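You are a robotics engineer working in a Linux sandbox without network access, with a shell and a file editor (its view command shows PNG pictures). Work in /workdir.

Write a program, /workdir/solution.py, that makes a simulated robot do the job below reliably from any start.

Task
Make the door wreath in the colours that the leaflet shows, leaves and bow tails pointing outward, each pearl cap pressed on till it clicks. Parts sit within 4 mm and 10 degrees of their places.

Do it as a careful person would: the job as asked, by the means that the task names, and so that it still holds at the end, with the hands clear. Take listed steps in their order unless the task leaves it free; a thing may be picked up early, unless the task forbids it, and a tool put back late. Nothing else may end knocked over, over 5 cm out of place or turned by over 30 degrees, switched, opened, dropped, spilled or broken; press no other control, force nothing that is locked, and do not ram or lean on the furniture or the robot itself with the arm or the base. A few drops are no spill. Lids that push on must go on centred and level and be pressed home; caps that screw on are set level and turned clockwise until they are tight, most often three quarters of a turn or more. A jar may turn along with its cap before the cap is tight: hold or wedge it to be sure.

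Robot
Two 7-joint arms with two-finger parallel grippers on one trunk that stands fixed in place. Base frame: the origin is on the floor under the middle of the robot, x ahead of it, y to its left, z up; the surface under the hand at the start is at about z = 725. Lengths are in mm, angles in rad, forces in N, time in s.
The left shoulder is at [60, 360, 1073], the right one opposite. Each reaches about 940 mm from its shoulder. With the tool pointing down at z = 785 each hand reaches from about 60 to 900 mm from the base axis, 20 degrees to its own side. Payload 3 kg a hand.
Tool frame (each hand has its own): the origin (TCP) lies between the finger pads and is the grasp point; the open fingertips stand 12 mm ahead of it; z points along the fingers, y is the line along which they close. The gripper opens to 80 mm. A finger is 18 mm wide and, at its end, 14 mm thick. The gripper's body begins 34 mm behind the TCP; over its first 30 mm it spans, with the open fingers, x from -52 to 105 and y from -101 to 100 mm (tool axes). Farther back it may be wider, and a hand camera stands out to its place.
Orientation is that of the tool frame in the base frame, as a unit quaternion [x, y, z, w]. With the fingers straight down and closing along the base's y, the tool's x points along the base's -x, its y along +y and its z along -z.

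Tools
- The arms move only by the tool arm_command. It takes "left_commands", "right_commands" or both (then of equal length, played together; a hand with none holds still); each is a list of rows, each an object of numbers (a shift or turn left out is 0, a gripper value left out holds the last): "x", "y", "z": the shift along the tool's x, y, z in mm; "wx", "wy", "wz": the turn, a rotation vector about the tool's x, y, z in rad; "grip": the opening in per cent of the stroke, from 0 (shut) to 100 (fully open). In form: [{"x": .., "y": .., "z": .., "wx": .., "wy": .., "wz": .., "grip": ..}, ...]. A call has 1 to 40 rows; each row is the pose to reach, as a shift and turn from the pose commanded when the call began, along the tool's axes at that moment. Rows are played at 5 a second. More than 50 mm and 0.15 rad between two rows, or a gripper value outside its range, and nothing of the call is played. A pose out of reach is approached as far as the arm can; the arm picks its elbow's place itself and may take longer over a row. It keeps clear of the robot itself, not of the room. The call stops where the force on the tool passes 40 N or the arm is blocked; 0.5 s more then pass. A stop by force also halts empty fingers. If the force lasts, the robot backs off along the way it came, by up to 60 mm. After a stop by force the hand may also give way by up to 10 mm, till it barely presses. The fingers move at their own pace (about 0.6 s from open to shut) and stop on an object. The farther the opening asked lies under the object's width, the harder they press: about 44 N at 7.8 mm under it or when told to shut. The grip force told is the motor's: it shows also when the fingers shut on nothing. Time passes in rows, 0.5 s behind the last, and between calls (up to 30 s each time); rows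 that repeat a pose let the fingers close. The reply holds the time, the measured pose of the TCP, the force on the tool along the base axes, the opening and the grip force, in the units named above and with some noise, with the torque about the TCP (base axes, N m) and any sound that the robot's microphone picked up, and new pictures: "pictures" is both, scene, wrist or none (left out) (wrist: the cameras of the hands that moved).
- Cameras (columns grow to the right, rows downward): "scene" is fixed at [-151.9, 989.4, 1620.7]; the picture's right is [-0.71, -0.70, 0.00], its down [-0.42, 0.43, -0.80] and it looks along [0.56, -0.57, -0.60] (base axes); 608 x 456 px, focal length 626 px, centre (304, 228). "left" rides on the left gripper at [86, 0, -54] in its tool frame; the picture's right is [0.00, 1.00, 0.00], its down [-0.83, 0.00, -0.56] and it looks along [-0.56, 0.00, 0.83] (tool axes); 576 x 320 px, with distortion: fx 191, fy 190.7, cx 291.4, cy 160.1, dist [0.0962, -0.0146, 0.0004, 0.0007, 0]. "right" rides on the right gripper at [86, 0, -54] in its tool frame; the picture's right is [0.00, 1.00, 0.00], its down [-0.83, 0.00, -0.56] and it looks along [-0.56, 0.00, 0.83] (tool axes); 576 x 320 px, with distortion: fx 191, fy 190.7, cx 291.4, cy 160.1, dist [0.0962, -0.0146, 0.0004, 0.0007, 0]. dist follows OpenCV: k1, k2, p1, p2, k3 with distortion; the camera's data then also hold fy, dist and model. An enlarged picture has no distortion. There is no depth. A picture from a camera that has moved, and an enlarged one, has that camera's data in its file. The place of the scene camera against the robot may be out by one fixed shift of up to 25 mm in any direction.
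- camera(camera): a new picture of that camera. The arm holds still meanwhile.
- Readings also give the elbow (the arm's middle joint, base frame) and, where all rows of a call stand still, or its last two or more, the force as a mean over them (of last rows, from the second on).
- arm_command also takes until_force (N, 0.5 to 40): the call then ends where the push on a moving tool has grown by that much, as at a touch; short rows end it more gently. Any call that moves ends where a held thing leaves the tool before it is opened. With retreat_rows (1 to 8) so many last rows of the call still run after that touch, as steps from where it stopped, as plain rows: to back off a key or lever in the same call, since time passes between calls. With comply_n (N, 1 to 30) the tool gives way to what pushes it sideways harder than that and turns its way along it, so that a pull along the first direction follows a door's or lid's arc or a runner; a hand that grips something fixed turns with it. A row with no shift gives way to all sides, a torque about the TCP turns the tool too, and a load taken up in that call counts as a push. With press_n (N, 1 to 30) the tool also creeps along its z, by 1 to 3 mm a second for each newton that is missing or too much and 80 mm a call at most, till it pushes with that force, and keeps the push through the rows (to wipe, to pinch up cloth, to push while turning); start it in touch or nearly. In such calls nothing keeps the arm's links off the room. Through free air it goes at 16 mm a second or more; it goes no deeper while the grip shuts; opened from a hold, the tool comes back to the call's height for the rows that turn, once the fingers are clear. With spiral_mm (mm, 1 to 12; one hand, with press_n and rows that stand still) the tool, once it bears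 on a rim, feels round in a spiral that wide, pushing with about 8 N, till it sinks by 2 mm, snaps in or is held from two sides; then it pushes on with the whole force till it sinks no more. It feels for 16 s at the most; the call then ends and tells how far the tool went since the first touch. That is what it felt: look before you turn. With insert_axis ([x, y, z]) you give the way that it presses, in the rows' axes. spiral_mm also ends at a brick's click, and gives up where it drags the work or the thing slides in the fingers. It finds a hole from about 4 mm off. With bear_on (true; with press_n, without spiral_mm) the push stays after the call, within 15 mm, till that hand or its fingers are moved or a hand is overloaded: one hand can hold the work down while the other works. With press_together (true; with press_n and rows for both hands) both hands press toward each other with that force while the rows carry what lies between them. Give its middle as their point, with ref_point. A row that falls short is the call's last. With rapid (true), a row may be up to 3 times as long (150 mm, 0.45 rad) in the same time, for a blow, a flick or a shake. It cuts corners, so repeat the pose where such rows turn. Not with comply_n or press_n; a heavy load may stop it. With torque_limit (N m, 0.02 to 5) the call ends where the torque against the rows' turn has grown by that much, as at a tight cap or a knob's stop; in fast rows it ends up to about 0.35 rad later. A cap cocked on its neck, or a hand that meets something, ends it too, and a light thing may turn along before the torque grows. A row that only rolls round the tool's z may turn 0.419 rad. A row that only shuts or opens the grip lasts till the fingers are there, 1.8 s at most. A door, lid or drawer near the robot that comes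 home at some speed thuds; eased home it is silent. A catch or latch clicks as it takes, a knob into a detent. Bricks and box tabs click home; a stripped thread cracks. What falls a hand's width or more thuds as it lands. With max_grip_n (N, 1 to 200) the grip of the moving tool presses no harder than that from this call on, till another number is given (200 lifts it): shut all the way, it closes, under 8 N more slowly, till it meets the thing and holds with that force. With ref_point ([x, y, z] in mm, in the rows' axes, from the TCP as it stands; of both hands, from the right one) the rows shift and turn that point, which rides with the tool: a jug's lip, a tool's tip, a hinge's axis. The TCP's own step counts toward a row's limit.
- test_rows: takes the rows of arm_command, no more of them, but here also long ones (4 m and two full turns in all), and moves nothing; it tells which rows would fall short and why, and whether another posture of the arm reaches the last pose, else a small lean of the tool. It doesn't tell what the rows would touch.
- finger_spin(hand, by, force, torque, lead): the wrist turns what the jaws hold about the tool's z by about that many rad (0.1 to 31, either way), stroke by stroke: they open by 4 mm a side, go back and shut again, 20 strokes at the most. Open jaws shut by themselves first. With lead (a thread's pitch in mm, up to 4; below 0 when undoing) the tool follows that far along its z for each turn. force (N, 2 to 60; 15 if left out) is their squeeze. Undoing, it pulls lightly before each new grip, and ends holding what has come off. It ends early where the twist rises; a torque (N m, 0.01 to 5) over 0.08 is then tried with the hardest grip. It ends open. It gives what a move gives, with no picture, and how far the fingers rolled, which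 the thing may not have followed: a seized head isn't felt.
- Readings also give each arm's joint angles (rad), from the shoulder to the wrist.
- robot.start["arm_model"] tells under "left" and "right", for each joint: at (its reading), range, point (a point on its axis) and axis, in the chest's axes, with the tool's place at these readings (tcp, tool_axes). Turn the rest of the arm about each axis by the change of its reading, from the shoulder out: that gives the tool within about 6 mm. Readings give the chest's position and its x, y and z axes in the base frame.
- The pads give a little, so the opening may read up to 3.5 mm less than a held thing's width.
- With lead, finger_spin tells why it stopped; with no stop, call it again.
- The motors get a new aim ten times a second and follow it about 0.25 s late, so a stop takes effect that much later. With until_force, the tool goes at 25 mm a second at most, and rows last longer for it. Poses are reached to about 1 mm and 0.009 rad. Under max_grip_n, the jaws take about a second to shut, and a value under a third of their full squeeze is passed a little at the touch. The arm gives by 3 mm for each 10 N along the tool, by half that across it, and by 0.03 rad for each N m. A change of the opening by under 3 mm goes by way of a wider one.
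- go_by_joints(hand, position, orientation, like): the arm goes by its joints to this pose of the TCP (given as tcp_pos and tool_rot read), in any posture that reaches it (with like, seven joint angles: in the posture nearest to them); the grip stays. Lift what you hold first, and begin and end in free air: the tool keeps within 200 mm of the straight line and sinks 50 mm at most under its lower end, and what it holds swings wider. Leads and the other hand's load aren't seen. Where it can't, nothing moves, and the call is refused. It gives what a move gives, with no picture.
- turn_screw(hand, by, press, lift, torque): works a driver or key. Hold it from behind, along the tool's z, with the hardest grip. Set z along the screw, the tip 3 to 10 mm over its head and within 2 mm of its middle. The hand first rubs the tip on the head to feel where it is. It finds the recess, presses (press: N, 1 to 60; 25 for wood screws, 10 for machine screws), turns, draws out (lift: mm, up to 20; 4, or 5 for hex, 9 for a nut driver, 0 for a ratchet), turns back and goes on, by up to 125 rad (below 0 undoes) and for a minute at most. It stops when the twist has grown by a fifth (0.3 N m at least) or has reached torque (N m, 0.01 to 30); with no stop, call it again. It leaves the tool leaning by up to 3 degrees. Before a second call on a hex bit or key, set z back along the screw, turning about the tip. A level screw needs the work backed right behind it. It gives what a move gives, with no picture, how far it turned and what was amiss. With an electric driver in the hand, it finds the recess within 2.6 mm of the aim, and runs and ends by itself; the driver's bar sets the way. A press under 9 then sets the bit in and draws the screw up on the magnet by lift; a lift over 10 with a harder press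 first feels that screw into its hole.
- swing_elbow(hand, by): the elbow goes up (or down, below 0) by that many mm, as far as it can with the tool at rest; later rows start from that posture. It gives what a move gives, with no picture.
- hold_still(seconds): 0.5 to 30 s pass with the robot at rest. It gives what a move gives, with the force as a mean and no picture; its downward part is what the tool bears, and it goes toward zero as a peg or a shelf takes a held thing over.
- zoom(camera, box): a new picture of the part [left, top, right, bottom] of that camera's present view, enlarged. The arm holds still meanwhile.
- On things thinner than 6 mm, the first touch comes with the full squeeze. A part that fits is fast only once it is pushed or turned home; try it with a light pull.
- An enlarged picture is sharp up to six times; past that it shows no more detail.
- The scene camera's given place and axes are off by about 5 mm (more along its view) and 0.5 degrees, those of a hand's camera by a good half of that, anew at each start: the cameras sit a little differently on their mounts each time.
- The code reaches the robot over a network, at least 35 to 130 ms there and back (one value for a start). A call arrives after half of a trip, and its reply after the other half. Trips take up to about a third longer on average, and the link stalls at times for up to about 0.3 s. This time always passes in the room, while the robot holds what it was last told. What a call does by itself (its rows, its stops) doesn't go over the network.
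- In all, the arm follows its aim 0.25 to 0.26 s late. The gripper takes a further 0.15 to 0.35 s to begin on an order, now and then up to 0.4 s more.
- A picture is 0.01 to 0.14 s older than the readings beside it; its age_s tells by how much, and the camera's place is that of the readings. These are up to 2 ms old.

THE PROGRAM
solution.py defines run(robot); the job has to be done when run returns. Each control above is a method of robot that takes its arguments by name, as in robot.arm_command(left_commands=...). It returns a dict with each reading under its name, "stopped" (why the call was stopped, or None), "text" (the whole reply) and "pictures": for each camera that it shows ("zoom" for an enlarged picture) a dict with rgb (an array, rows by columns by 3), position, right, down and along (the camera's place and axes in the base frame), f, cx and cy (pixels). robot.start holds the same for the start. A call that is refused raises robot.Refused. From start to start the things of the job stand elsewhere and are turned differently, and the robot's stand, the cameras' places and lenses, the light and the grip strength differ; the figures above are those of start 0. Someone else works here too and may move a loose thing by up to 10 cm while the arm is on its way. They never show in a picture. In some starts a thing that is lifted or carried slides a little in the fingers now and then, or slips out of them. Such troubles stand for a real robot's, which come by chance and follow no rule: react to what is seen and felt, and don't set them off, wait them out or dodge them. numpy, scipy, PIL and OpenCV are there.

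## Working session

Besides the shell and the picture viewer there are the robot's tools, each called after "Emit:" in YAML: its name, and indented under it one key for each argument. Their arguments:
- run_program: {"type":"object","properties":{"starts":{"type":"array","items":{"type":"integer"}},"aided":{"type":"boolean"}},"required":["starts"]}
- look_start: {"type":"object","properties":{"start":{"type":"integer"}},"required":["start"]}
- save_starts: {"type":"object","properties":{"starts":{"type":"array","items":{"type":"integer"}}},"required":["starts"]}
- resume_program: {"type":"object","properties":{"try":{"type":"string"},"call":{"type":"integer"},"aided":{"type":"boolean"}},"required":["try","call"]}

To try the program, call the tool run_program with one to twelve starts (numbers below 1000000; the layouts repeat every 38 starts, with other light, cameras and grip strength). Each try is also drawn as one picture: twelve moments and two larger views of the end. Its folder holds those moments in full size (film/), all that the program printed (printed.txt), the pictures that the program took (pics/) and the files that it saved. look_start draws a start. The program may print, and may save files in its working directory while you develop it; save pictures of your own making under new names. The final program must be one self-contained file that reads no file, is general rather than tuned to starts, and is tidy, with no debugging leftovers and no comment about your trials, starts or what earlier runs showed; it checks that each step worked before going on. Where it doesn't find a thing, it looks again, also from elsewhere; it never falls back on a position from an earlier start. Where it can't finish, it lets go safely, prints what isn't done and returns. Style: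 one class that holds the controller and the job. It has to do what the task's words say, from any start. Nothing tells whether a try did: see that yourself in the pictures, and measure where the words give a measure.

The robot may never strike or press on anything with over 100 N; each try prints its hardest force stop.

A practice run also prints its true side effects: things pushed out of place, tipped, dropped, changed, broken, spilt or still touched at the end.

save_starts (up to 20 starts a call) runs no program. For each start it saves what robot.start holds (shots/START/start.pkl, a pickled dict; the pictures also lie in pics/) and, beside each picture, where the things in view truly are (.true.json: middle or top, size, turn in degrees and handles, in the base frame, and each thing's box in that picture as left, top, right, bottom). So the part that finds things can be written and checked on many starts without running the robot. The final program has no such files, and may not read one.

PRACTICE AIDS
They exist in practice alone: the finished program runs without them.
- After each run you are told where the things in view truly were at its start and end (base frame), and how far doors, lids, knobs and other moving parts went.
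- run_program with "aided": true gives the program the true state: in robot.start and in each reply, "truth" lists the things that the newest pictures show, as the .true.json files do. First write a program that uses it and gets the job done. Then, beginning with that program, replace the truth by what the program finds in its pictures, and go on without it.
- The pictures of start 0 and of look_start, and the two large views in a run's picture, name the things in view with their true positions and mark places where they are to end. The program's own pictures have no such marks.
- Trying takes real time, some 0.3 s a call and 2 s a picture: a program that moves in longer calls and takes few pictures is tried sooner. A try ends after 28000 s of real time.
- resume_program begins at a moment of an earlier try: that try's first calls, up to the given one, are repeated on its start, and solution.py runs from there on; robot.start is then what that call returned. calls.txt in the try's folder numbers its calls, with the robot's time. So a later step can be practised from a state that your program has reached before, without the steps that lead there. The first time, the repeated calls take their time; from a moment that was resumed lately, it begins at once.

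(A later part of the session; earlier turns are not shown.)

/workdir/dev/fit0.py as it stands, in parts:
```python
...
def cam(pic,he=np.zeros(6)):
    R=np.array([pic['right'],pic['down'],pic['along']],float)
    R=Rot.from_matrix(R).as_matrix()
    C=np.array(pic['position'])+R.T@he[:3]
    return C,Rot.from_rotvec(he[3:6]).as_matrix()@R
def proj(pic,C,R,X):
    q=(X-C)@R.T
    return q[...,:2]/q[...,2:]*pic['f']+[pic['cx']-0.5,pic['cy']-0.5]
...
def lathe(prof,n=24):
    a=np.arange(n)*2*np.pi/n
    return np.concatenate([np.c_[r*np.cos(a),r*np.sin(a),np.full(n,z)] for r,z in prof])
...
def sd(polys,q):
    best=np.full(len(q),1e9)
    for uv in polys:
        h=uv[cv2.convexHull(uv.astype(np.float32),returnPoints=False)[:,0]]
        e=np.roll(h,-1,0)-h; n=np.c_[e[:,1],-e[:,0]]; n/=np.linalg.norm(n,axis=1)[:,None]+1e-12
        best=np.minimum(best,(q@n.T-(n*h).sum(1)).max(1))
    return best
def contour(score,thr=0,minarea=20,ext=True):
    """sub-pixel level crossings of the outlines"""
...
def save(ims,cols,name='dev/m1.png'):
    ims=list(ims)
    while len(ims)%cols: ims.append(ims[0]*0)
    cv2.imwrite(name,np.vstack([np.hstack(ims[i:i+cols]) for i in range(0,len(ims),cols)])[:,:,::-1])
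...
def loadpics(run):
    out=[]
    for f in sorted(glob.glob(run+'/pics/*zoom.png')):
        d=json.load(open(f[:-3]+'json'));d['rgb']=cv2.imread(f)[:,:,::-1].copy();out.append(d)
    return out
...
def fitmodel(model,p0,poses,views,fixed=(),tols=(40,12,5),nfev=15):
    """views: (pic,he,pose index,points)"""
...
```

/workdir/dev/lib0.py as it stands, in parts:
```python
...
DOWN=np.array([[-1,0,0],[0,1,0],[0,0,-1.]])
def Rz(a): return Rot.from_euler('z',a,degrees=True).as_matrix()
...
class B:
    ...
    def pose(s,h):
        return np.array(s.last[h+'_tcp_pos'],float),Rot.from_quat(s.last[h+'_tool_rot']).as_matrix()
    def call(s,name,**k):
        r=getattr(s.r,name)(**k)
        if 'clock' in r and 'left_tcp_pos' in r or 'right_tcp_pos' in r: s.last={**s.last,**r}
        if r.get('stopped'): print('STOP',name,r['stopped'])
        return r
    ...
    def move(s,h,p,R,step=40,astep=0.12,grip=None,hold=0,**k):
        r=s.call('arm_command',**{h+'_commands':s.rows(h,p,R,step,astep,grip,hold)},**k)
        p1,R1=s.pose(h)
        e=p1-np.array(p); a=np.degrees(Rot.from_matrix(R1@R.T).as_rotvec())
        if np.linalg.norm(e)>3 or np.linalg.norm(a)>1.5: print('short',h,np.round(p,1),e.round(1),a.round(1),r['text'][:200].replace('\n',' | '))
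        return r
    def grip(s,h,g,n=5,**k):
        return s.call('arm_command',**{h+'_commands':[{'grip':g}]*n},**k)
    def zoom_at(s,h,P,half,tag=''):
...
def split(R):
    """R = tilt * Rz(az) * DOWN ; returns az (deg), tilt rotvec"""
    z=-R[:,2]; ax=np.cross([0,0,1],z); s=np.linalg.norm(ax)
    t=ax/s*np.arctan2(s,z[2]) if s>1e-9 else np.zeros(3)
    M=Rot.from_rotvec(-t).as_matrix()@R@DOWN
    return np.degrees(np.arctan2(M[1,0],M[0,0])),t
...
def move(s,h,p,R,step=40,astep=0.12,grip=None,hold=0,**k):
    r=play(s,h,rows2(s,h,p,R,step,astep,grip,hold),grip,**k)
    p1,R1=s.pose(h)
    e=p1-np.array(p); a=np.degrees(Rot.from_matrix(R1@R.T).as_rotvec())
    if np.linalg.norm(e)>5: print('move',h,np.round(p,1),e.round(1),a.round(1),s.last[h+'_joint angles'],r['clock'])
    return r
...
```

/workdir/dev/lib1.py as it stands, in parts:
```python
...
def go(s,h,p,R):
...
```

View /workdir/dev/m1.png

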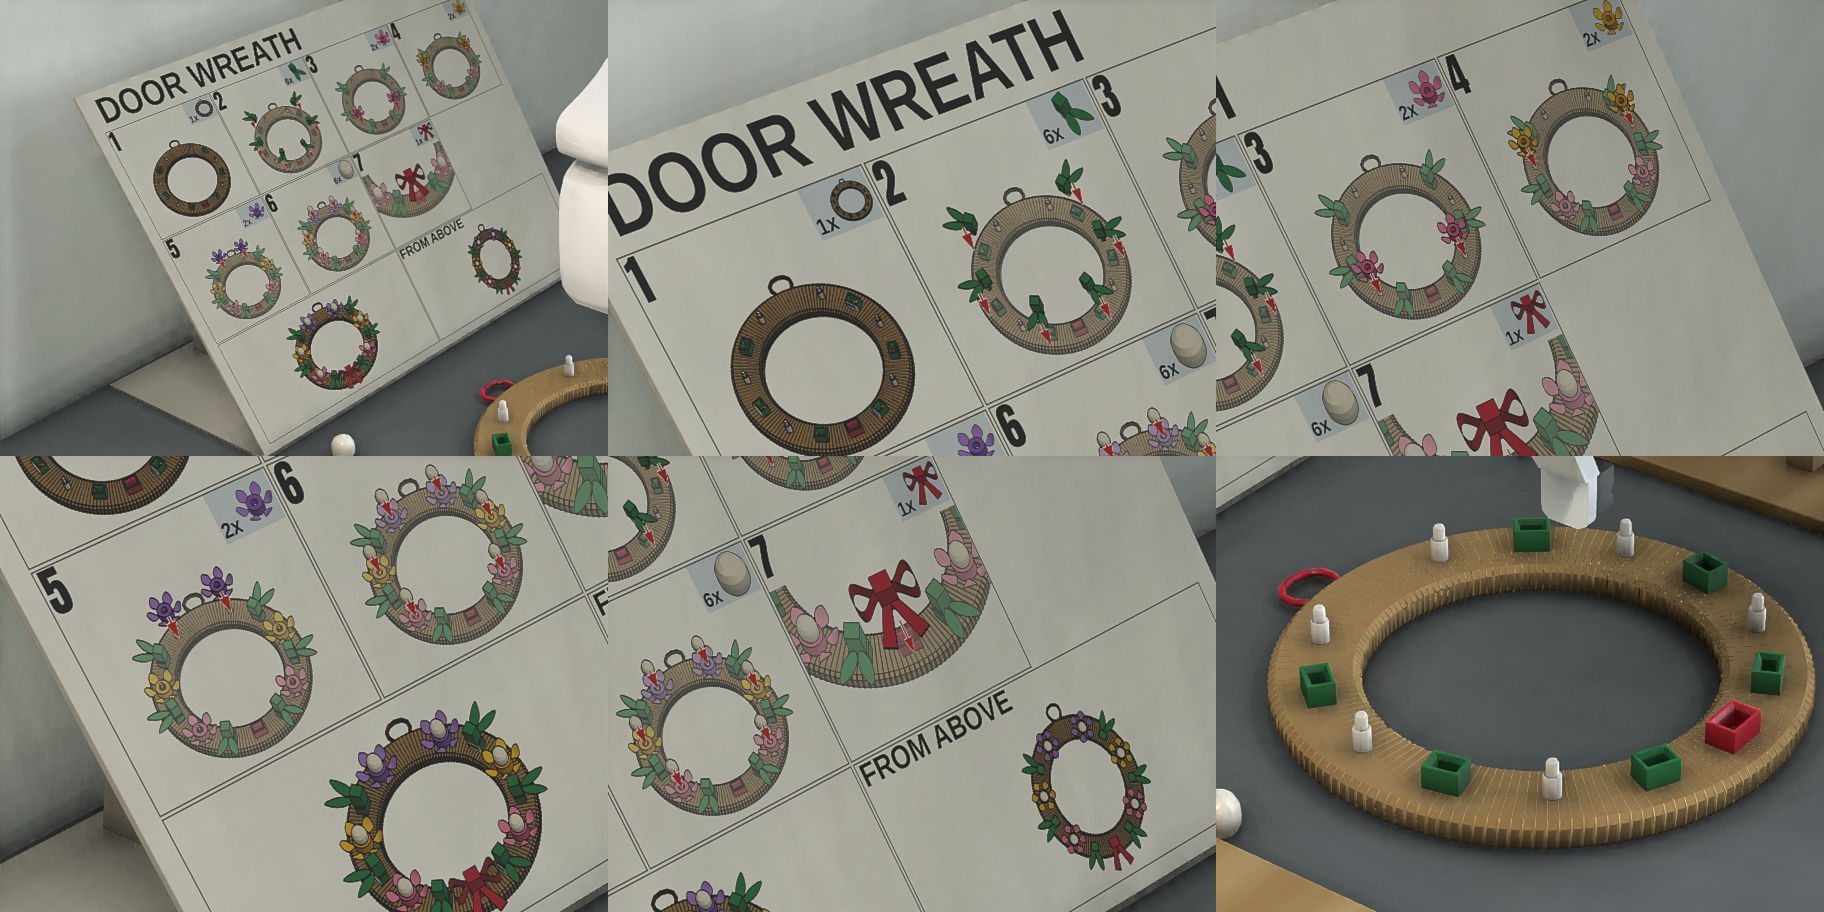

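View /workdir/dev/m2.png

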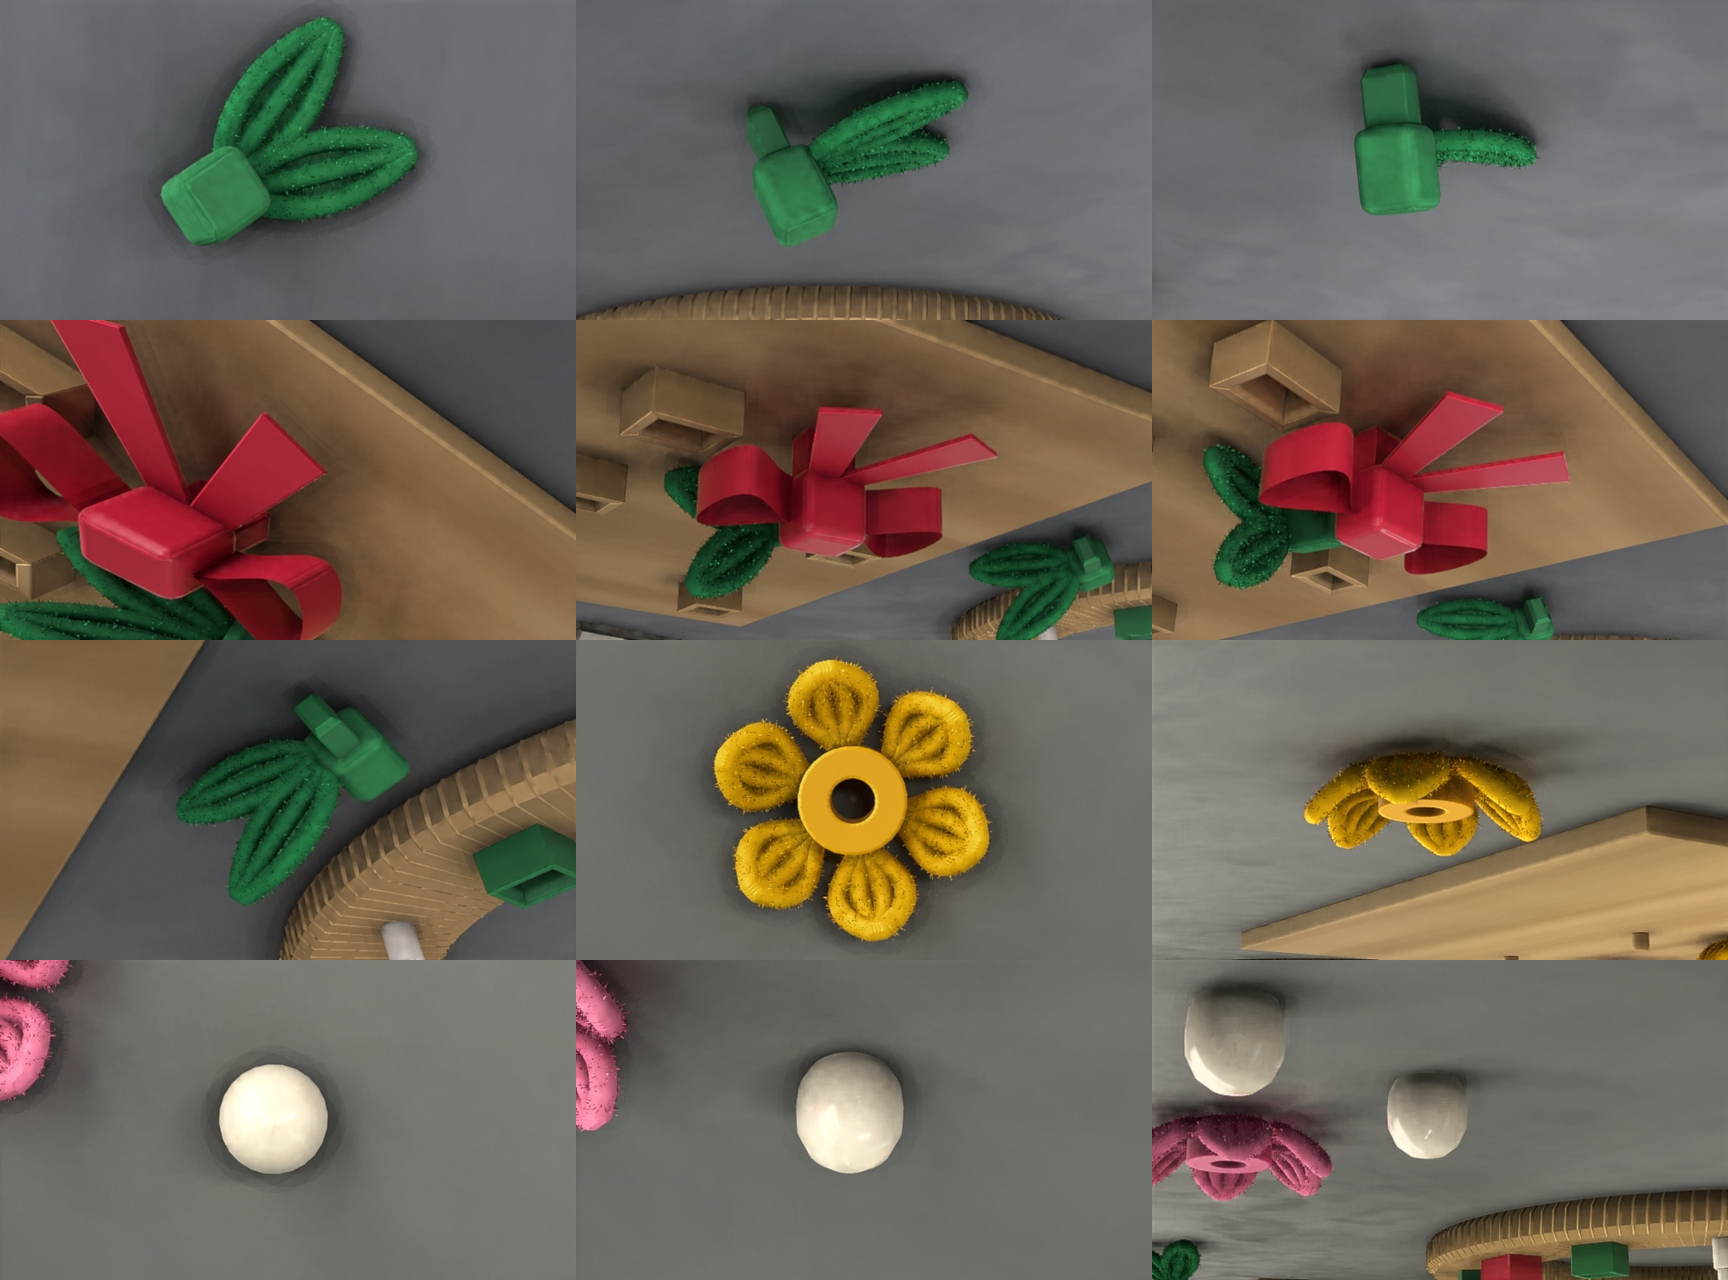

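```bash
cd /workdir; cat > dev/fitpearl.py <<'E'
import sys; sys.path.insert(0,'dev')
from fit0 import *
np.set_printoptions(suppress=True)
P=loadpics('runs/007_start13');he=np.load('dev/he13left.npy')
Z=[0,2,4.5,7,10,13,15,16.5,17.5]
def model(d):
    return [lathe([(d[f'r{i}'],z) for i,z in enumerate(Z)]+[(0.5,d['h'])],32)]
p0={f'r{i}':r for i,r in enumerate([7.5,8.5,9.2,9.5,9.2,8,6.5,4.5,2.5])};p0['h']=18
def pts(p):
    r,g,b=p['rgb'].astype(float).transpose(2,0,1)
    s=(r-b)/(r+b+10)
    cs=contour(r-125,0,1000)
    c=min(cs,key=lambda c:np.linalg.norm(c.mean(0)-[288,160]));return c[::2]
views=[(P[i],he,0,pts(P[i])) for i in range(28,32)]
d,ims=fitmodel(model,p0,[[364,211,725,0,0,0]],views,tols=(20,6,3))
save(ims,2)
E
python3 dev/fitpearl.py; cp dev/m1.png dev/m2.png; python3 dev/fitleaf.py | tail -4;  python3 dev/fitbow.py | tail -12; cat dev/ringba3.py; python3 dev/ringba3.py | tail -30
```

```text
20 16 0.0 0.0
6 16 0.0 0.0
3 16 0.0 0.0
{'r0': 7.5, 'r1': 8.5, 'r2': 9.2, 'r3': 9.5, 'r4': 9.2, 'r5': 8.0, 'r6': 6.5, 'r7': 4.5, 'r8': 2.5, 'h': 18.0}
[[364. 211. 725.   0.   0.   0.]]
5 2088 0.75 1.21
{'bx': 14.26, 'by': 14.09, 'bh': 18.25, 'br': 3.06, 'tx': 10.25, 'ty': 6.2, 'th': 12.11, 'ch': 1.29, 'cz': 2.49, 'L': 38.13, 't': 5.43, 'a': 19.64, 'pitch': 5.72, 'x0': 1.99, 'y0': 5, 'z0': 2.53, 'w0': 2.66, 'w1': 6.09, 'w2': 8.36, 'w3': 8.47, 'w4': 6.91, 'w5': 4.56, 'w6': 2.18}
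[[ 453.96 -108.51  736.32   33.55  -22.6    -0.03]
 [ 604.56 -125.98  733.33  241.02   19.42  -89.92]]
          0.        ,    0.        ]))
40 3066 0.65 3.11
12 3005 0.64 1.69
5 2928 0.6 1.08
{'bx': 17.83, 'by': 15.92, 'bh': 18.46, 'br': 2.62, 'tx': 13.35, 'ty': 9.28, 'th': 12, 'ch': 1.2, 'cz': 2.5, 'a0': -0.82, 'a1': 8.8, 'ax': 24.29, 'ay': 39.94, 'cx': 11.93, 'cy': 46.08, 'z0': 1.96, 'z1': 1.95, 'tt': 0.75, 'l0': 10.15, 'l1': 22.0, 'm1': 11.32, 'l2': 25.62, 'm2': 13.38, 'l3': 28.69, 'm3': 11.26, 'l4': 30.14, 'm4': 7.76, 'l5': 30.91, 'sl': -0.02, 'lz0': 1.8, 'lz1': 14.05}
[[ 591.76 -263.18  743.86  103.22   -0.13   -0.01]]
(np.float64(30.51320776505243), array([460., 473., 725.,  40.,   0.,   0.]))
40 1482 0.85 1.39
12 1482 0.82 1.38
5 1475 0.82 1.33
{'r': 11.43, 'h': 9.87, 'L': 21.57, 't': 4.66, 'pitch': 45.7, 'y0': 10, 'z0': 1.33, 'cup': -2.39, 'bend': -3.33, 'w0': 2.86, 'w1': 7.97, 'w2': 9.68, 'w3': 8.98, 'w4': 7.32, 'w5': 4.27, 'w6': 2.0}
[[458.8  472.88 724.85  41.17  -0.06   0.29]]
import sys; sys.path.insert(0,'dev')
from fit0 import *
np.set_printoptions(suppress=True,linewidth=200)
src=open('dev/ringba.py').read()
exec(src[src.index('names='):src.index('obs=[]')])
LL=[l for l in pickle.load(open(sys.argv[1],'rb')) if l['tag'].startswith('ring')]
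x0=np.array([643.5,31.5,180,100,360/14,1080/14,1800/14,720/14,1440/14,2160/14,739,750,16.3,12.5,750,21,15,4.2,750,3,756.5,.8])
free=[0,1,2]
for h in ('left','right'):
  for mode in ('cam','tcp'):
    L=[dict(l) for l in LL if l['h']==h]
    if mode=='tcp':
        for l in L: l['pic']=dict(l['pic'],position=l['p']+l['R']@[86.3,0,-54.4])
    obs=[]
    for l in L:
        S=scores(l['pic']['rgb']);obs.append({k:contour(S[k],0,15) for k in S})
    def mod(x):
        y=x0.copy();y[:3]=x[:3];y[[10,11,14,18,20]]+=x[3];return model(y)
    def res(x,sel):
        M=mod(x);out=[]
        for l,o in zip(L,sel):
            C,R=cam(l['pic'],x[4:10]*[1,1,1,.01,.01,.01])
            for j,(k,q) in enumerate(o.items()):
                if len(q): out.append(sd([proj(l['pic'],C,R,V) for V in M[k]],q)-x[10+j])
        return np.concatenate(out)
    x=np.r_[x0[:3],np.zeros(10)]
    M=mod(x);sel=[]
    for l,o in zip(L,obs):
        C,R=cam(l['pic']);s={}
        for k,cs in o.items():
            P=[proj(l['pic'],C,R,V) for V in M[k]]
            cs=[c[::2] for c in cs if len(c) and np.abs(sd(P,c)).max()<8*l['pic']['f']/300]
            s[k]=np.concatenate(cs) if cs else np.zeros((0,2))
        sel.append(s)
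    r=least_squares(res,x,args=(sel,),loss='soft_l1',f_scale=0.5,max_nfev=15);x=r.x
    print(h,mode,x.round(2),np.median(abs(r.fun)).round(3))
    M=mod(x);o2=[]
    for l,o in zip(L,sel):
        C,R=cam(l['pic'],x[4:10]*[1,1,1,.01,.01,.01])
        P={k:[proj(l['pic'],C,R,V) for V in M[k]] for k in M}
        def f(d): return np.concatenate([sd(P[k],q+d[:2])-x[10+j] for j,(k,q) in enumerate(o.items()) if len(q)])
        o2.append(least_squares(f,np.zeros(2),loss='soft_l1',f_scale=.5).x)
    print(np.array(o2).T.round(2))
    if mode=='cam': np.save(f'dev/he13{h}.npy',x[4:10]*[1,1,1,.01,.01,.01])Traceback (most recent call last):
  File "/workdir/dev/ringba3.py", line 6, in <module>
    LL=[l for l in pickle.load(open(sys.argv[1],'rb')) if l['tag'].startswith('ring')]
                                    ~~~~~~~~^^^
IndexError: list index out of range
```

View /workdir/dev/m2.png

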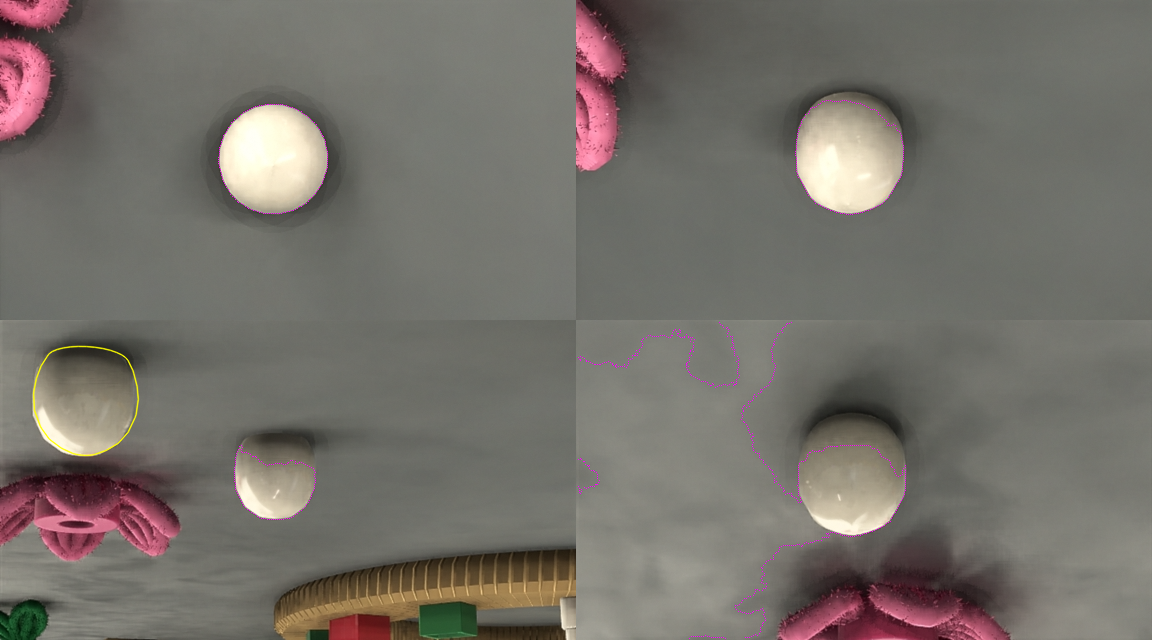

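```bash
cd /workdir; cat > dev/fitpearl.py <<'E'
import sys; sys.path.insert(0,'dev')
from fit0 import *
from scipy.ndimage import map_coordinates
np.set_printoptions(suppress=True)
P=loadpics('runs/007_start13');he=np.load('dev/he13left.npy')
Z=[0,2,4.5,7,10,13,15,16.5,17.5]
def model(d):
    return [lathe([(d[f'r{i}'],z) for i,z in enumerate(Z)]+[(0.5,d['h'])],32)]
p0={f'r{i}':r for i,r in enumerate([7.5,8.5,9.2,9.5,9.2,8,6.5,4.5,2.5])};p0['h']=18
C,R=cam(P[28],he);d=R.T@[(273-P[28]['cx']+.5)/P[28]['f'],(158.5-P[28]['cy']+.5)/P[28]['f'],1];c=C+d*(733-C[2])/d[2];print(c);c[2]=725
def pts(p):
    uv=proj(p,*cam(p,he),model(p0)[0]+c);h=cv2.convexHull(uv.astype(np.float32))[:,0];m=h.mean(0)
    im=cv2.GaussianBlur(p['rgb'].astype(np.float32),(0,0),.7);out=[]
    for a in np.arange(0,6.28,.07):
        n=np.array([np.cos(a),np.sin(a)]);t=np.arange(20,80,.25);q=m+t[:,None]*n;s=sd([uv],q);k=abs(s)<7;q=q[k]
        v=np.array([map_coordinates(im[...,j],q.T[::-1],order=1) for j in range(3)]);g=np.linalg.norm(np.gradient(v,axis=1),axis=0)
        out.append(q[g.argmax()])
    return np.array(out)
views=[(P[i],he,0,pts(P[i])) for i in range(28,32)]
d,ims=fitmodel(model,p0,[[*c,0,0,0]],views,tols=(20,4,2))
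save(ims,2)
E
python3 dev/fitpearl.py; python3 dev/ringba3.py runs/006_start13/log.pkl | tail -30; sed -n '/^names=/,/^obs=/p' dev/ringba.py
```

```text
[419.34911529 182.895979   733.        ]
20 376 0.61 1.36
4 363 0.58 0.9
2 351 0.53 0.75
{'r0': 7.53, 'r1': 8.44, 'r2': 9.29, 'r3': 9.24, 'r4': 8.83, 'r5': 8.14, 'r6': 6.82, 'r7': 4.89, 'r8': 3.39, 'h': 18.0}
[[419.33 182.81 724.96  -1.21  -1.23   2.97]]
left cam [643.05  31.03 180.16  -0.58   0.3   -0.67  -1.58   0.03  -0.97   0.5   -0.08  -0.24  -0.17] 0.242
[[-0.12  0.03 -0.13  0.22 -0.08 -0.06  0.16  0.03 -0.09  0.1 ]
 [-0.11 -0.23  0.11  0.02  0.01  0.06 -0.1   0.11  0.06  0.09]]
left tcp [643.71  30.87 180.07   0.34   0.55  -0.07  -2.61   0.05  -0.9    0.36  -0.08  -0.22  -0.17] 0.251
[[ 0.25 -0.19  0.21 -0.3   0.17 -0.05  0.13 -0.02 -0.1  -0.02]
 [-0.01  0.12 -0.28  0.05 -0.14  0.17  0.24  0.09 -0.03 -0.16]]
right cam [643.92  31.99 180.07   0.13   1.58   1.63  -2.22   0.1   -0.12   0.42  -0.04  -0.23   0.44] 0.237
[[-0.16  0.08  0.07  0.02 -0.11  0.08  0.07  0.06 -0.03 -0.13]
 [ 0.1   0.02 -0.17  0.11  0.14 -0.23  0.16 -0.08  0.04 -0.03]]
right tcp [643.73  30.89 179.98   0.24   2.12   1.6   -2.18   0.15   0.09   0.34  -0.04  -0.2    0.44] 0.249
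[[ 0.04 -0.   -0.16 -0.09 -0.24  0.22  0.26 -0.01 -0.16  0.2 ]
 [ 0.06  0.08  0.04 -0.04 -0.06 -0.12  0.2  -0.02  0.07 -0.25]]
names='x y yaw R aL1 aL2 aL3 aP1 aP2 aP3 z0 zs gx gy zr rx ry r1 z1 r2 z2 ch'.split()
x0=np.array([644.5,31,180,97,26,77,129,51,103,154,737,747,16,12,747,20,14,4,749,2.6,756,1])
def model(x):
    d=dict(zip(names,x));out={'g':[],'r':[],'w':[]}
    def put(k,V,a): out[k].append((V+[d['R'],0,0])@Rz(a+d['yaw']).T+[d['x'],d['y'],0])
    put('r',box(d['ry'],d['rx'],d['z0'],d['zr']),0)
    for s in(-1,1):
        for i in '123':
            put('g',box(d['gy'],d['gx'],d['z0'],d['zs']),s*d['aL'+i])
            put('w',lathe([(d['r1'],d['z0']),(d['r1'],d['z1']-0.5),(d['r1']-0.5,d['z1'])],16),s*d['aP'+i])
            put('w',lathe([(d['r2'],d['z0']),(d['r2'],d['z2']-d['ch']),(d['r2']-d['ch'],d['z2'])],16),s*d['aP'+i])
    return out
def scores(rgb):
    r,g,b=rgb.astype(float).transpose(2,0,1)
    return {'g':(g-r)/(g+r+10)-0.1,'r':(r-g)/(r+g+10)-0.33,'w':(b+5)/(r+5)-0.68}
obs=[]
```

View /workdir/dev/m1.png

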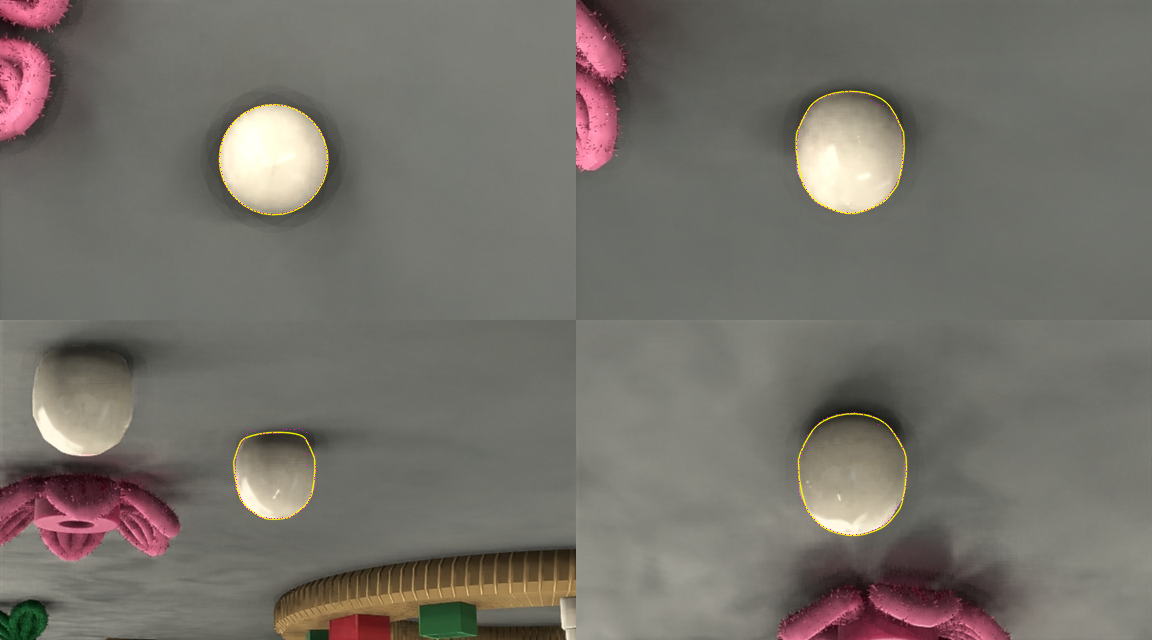

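```bash
cd /workdir; cat > dev/t1.py <<'E'
RING=np.array([643.72,30.88,0]);YAW=180.05
def fitting(k,z):
    a=YAW+k*360/14; return RING+Rz(a)@[100,0,0]+[0,0,z],Rz(a-90)
def E(*a): return Rot.from_euler('ZXY',a,degrees=True).as_matrix()
def st(b,h,tag,r):
    p,R=b.pose(h);t=r['text']
    extra=[l for l in t.split('\n') if any(w in l.lower() for w in('sound','click','stop','heard','sank','went','left the'))]
    print(tag,p.round(1),'F',r[h+'_contact_force'],'M',r[h+'_moment'],'w',r[h+'_grip_width'],r[h+'_gripper_force'],extra)
def carry(b,h,P,R,G,tz,open_,w,k,z,steps,other):
    """P,R part pose; G tool rot in part; tz TCP in part"""
    T=R@G;p=P+R@tz
    b.go(h,p-T[:,2]*60+[0,0,40],T);b.grip(h,open_/.8,3)
    b.go(h,p-T[:,2]*30,T);b.call('hold_still',seconds=.5);b.zoom_at(h,P,30,'pre')
    r=b.move(h,p,T,step=10,hold=3);st(b,h,'at',r);pg,Tg=b.pose(h)
    r=b.grip(h,0,6,max_grip_n=w);st(b,h,'shut',r)
    tz=R.T@(pg-P);G=R.T@Tg
    r=b.move(h,p+[0,0,80],T,step=20,hold=3);st(b,h,'up',r);p1,R1=b.pose(h);b.zoom_at(h,p1+R1@G.T@(-tz),30,'hand')
    P,R=fitting(k,z);T=R@G;p=P+R@tz
    b.go(h,p+[0,0,80],T);b.go(h,p+[0,0,steps[0]+8],T);r=b.call('hold_still',seconds=.5);st(b,h,'over',r);b.zoom_at(h,P+[0,0,10],35,'over')
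    print('target',p.round(1))
    for s in steps:
        r=b.move(h,p+[0,0,s],T,step=5,hold=3);st(b,h,f'in {s}',r)
        if abs(r[h+'_contact_force'][2])>30 or r['stopped']: break
    b.zoom_at(h,P,35,'in')
    r=b.grip(h,(b.last[h+'_grip_width']+10)/.8,5);st(b,h,'open',r)
    p1,R1=b.pose(h);b.move(h,p1+[0,0,60],R1,step=20,hold=3);b.zoom_at(h,P,35,'after')
def run(robot):
    b=B(robot); np.set_printoptions(suppress=True,precision=2,linewidth=200)
    b.go('left',(380,520,1020),DOWN)
    carry(b,'right',np.array([453.76,-109.6,736.4]),E(33.55,-22.6,0),Rz(-90)@DOWN,np.array([0,0,18.5]),35,40,1,751,[15,12,10,8,6,4,2,1,0,-1,-2,-3],'left')
    carry(b,'right',np.array([591.56,-264.3,745]),E(103.2,0,0),Rz(180)@DOWN,np.array([0,0,17]),30,40,0,751,[15,12,10,8,6,4,2,1,0,-1,-2,-3],'left')
    b.go('right',(380,-520,1020),DOWN)
    carry(b,'left',np.array([459.5,472.7,725]),E(41.17-120,0,0),Rz(90)@DOWN@Rz(60),np.array([0,0,16]),72,20,-4,739,[22,18,15,13,11,10,9,8,6,4,2,1,0,-1,-2,-3],'left')
    carry(b,'left',np.array([420,182.7,725]),E(0,0,0),DOWN,np.array([0,0,17]),35,40,-4,749,[12,9,8,7,6,5,4,3,2,1,0,-1,-2,-3,-4,-5,-6,-7,-8],'left')
    print(b.last['text'])
    b.save()
E
cat dev/lib0.py dev/lib1.py dev/t1.py > solution.py
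```

```text
(no output)
```

Emit:
run_program:
  starts: [13]

```text
start 13: the program ran to its end; ended at 170 s after 125 calls; force stops 0; side effects: none; picture: runs/009_start13/film.png
truly, at the start (base frame, mm): wreath ring middle [658.0, 31.0, 741.0], turned -90.0 degrees; pink blossom middle [778.0, 373.0, 741.0], turned -165.0 degrees; leaf sprig middle [444.0, -95.0, 733.0], turned 33.0 degrees; yellow blossom middle [691.0, 351.0, 741.0], turned 7.0 degrees; leaf sprig middle [767.0, -439.0, 740.0], turned 32.0 degrees; purple blossom middle [693.0, 251.0, 741.0], turned -178.0 degrees; leaf sprig middle [632.0, -259.0, 748.0], turned -90.0 degrees; purple blossom middle [368.0, 416.0, 733.0], turned -64.0 degrees; leaf sprig middle [620.0, -132.0, 740.0], turned 150.0 degrees; yellow blossom middle [460.0, 473.0, 733.0], turned -109.0 degrees; leaf sprig middle [647.0, -373.0, 741.0], turned 128.0 degrees; pink blossom middle [395.0, 123.0, 733.0], turned -74.0 degrees; leaf sprig middle [818.0, -291.0, 740.0], turned 84.0 degrees; ribbon bow middle [576.0, -268.0, 748.0], turned -77.0 degrees; pearl cap middle [364.0, 211.0, 734.0], turned 52.0 degrees; pearl cap middle [676.0, 439.0, 742.0], turned 73.0 degrees
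truly, at the end (base frame, mm): wreath ring middle [658.0, 30.0, 741.0], turned -90.0 degrees; pink blossom middle [778.0, 373.0, 741.0], turned -165.0 degrees; leaf sprig middle [537.0, -20.0, 752.0], turned 116.0 degrees; yellow blossom middle [691.0, 351.0, 741.0], turned 7.0 degrees; leaf sprig middle [767.0, -439.0, 740.0], turned 32.0 degrees; purple blossom middle [693.0, 251.0, 741.0], turned -178.0 degrees; leaf sprig middle [632.0, -259.0, 748.0], turned -90.0 degrees; purple blossom middle [368.0, 416.0, 733.0], turned -64.0 degrees; leaf sprig middle [620.0, -132.0, 740.0], turned 150.0 degrees; yellow blossom middle [667.0, 129.0, 747.0], turned -42.0 degrees; leaf sprig middle [647.0, -373.0, 741.0], turned 128.0 degrees; pink blossom middle [395.0, 123.0, 733.0], turned -74.0 degrees; leaf sprig middle [818.0, -291.0, 740.0], turned 84.0 degrees; ribbon bow middle [528.0, 31.0, 754.0], turned -90.0 degrees; pearl cap middle [364.0, 211.0, 734.0], turned 52.0 degrees; pearl cap middle [676.0, 439.0, 742.0], turned 73.0 degrees
.5 129.1 786.4] F [0.1, -0.1, -0.2] M [-0.02, -0.02, 0.02] w 17.5 31.4 []
target [665.4 128.7 766.4]
in 12 [664.7 127.6 778.8] F [0.8, 0.2, -0.4] M [-0.02, -0.02, -0.01] w 17.5 31.5 []
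in 9 [665.7 128.8 775.5] F [0.4, 1.2, 1.2] M [0.03, 0.0, 0.03] w 17.5 31.2 []
in 8 [664.8 129.  773.5] F [-0.1, 1.1, 0.0] M [0.02, 0.0, 0.01] w 17.5 31.3 []
in 7 [666.7 129.  773.9] F [0.0, 0.5, -0.2] M [0.01, 0.04, -0.02] w 17.5 31.1 []
in 6 [665.8 129.4 772.9] F [0.4, 0.6, 0.2] M [0.0, -0.02, 0.02] w 17.5 31.0 []
in 5 [664.9 127.6 770.1] F [0.9, 1.2, -0.4] M [0.02, 0.03, -0.03] w 17.5 31.2 []
in 4 [665.5 128.6 771.6] F [0.4, -0.3, 0.5] M [0.0, 0.03, -0.03] w 17.5 30.7 []
in 3 [665.5 128.6 768.4] F [-2.0, -1.4, 0.2] M [0.0, 0.0, 0.01] w 17.5 31.1 []
in 2 [666.  129.1 768.5] F [-1.5, -1.3, 0.7] M [-0.04, 0.05, -0.01] w 17.5 31.0 []
in 1 [664.8 128.8 768.4] F [1.6, -0.1, 0.9] M [0.02, -0.03, 0.01] w 17.5 31.8 []
in 0 [665.5 128.6 768.2] F [-1.5, 1.6, 4.2] M [0.01, 0.0, -0.02] w 17.5 30.6 []
in -1 [665.5 128.8 767.2] F [-4.2, 2.2, 9.5] M [0.02, -0.01, -0.04] w 17.5 31.0 ['heard: snap']
in -2 [665.6 128.8 767.2] F [-3.4, 1.4, 14.9] M [0.0, -0.01, 0.01] w 17.5 31.0 []
in -3 [665.7 128.7 767.1] F [-9.7, 4.0, 23.2] M [-0.02, 0.07, 0.01] w 17.5 31.2 []
in -4 [666.5 128.7 765.1] F [-8.4, 3.9, 25.2] M [0.16, 0.0, -0.02] w 17.6 31.2 []
in -5 [666.6 128.6 765. ] F [-7.4, 5.0, 33.3] M [0.19, 0.01, -0.03] w 17.6 31.4 []
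open [667.  127.4 767.3] F [-2.5, -1.5, 7.9] M [-0.09, 0.06, -0.01] w 27.2 0.1 ['heard: pop']
move left [667.  127.4 827.3] [ -1.9   0.5 -19.2] [-0.   0.7 -0. ] [0.339, 0.672, 0.03, 1.813, -0.023, 0.663, 0.162] 170.1
clock: 170.1
left_tcp_pos: [665.1, 127.9, 808.1]
left_tool_rot: [0.109, 0.994, -0.001, -0.003]
left_contact_force: [-0.2, 0.7, -0.1]
left_mean force: [-0.12, -0.12, 0.65]
left_moment: [-0.01, 0.02, -0.03]
left_grip_width: 27.4
left_gripper_force: 0.1
left_joint angles: [0.339, 0.672, 0.03, 1.813, -0.023, 0.663, 0.162]
left_elbow: [304.4, 270.9, 1269.7]
right_tcp_pos: [379.8, -519.9, 1020.0]
right_tool_rot: [0.0, 1.0, -0.001, 0.0]
right_contact_force: [-1.0, 0.6, -0.1]
right_mean force: [-0.13, -0.12, -0.02]
right_moment: [-0.01, -0.04, 0.01]
right_grip_width: 25.2
right_gripper_force: 0.0
right_joint angles: [-0.445, -0.531, -0.019, 2.735, -0.014, 0.939, -0.452]
right_elbow: [-19.2, -324.6, 1386.4]
left joints allow a turn about the tool's z of: [4.363, -2.443]
chest position: [0.1, 0.2, 1073.0]
chest axes: [[1.0, 0.0, 0.0], [0.0, 1.0, 0.0], [0.0, 0.0, 1.0]]
```

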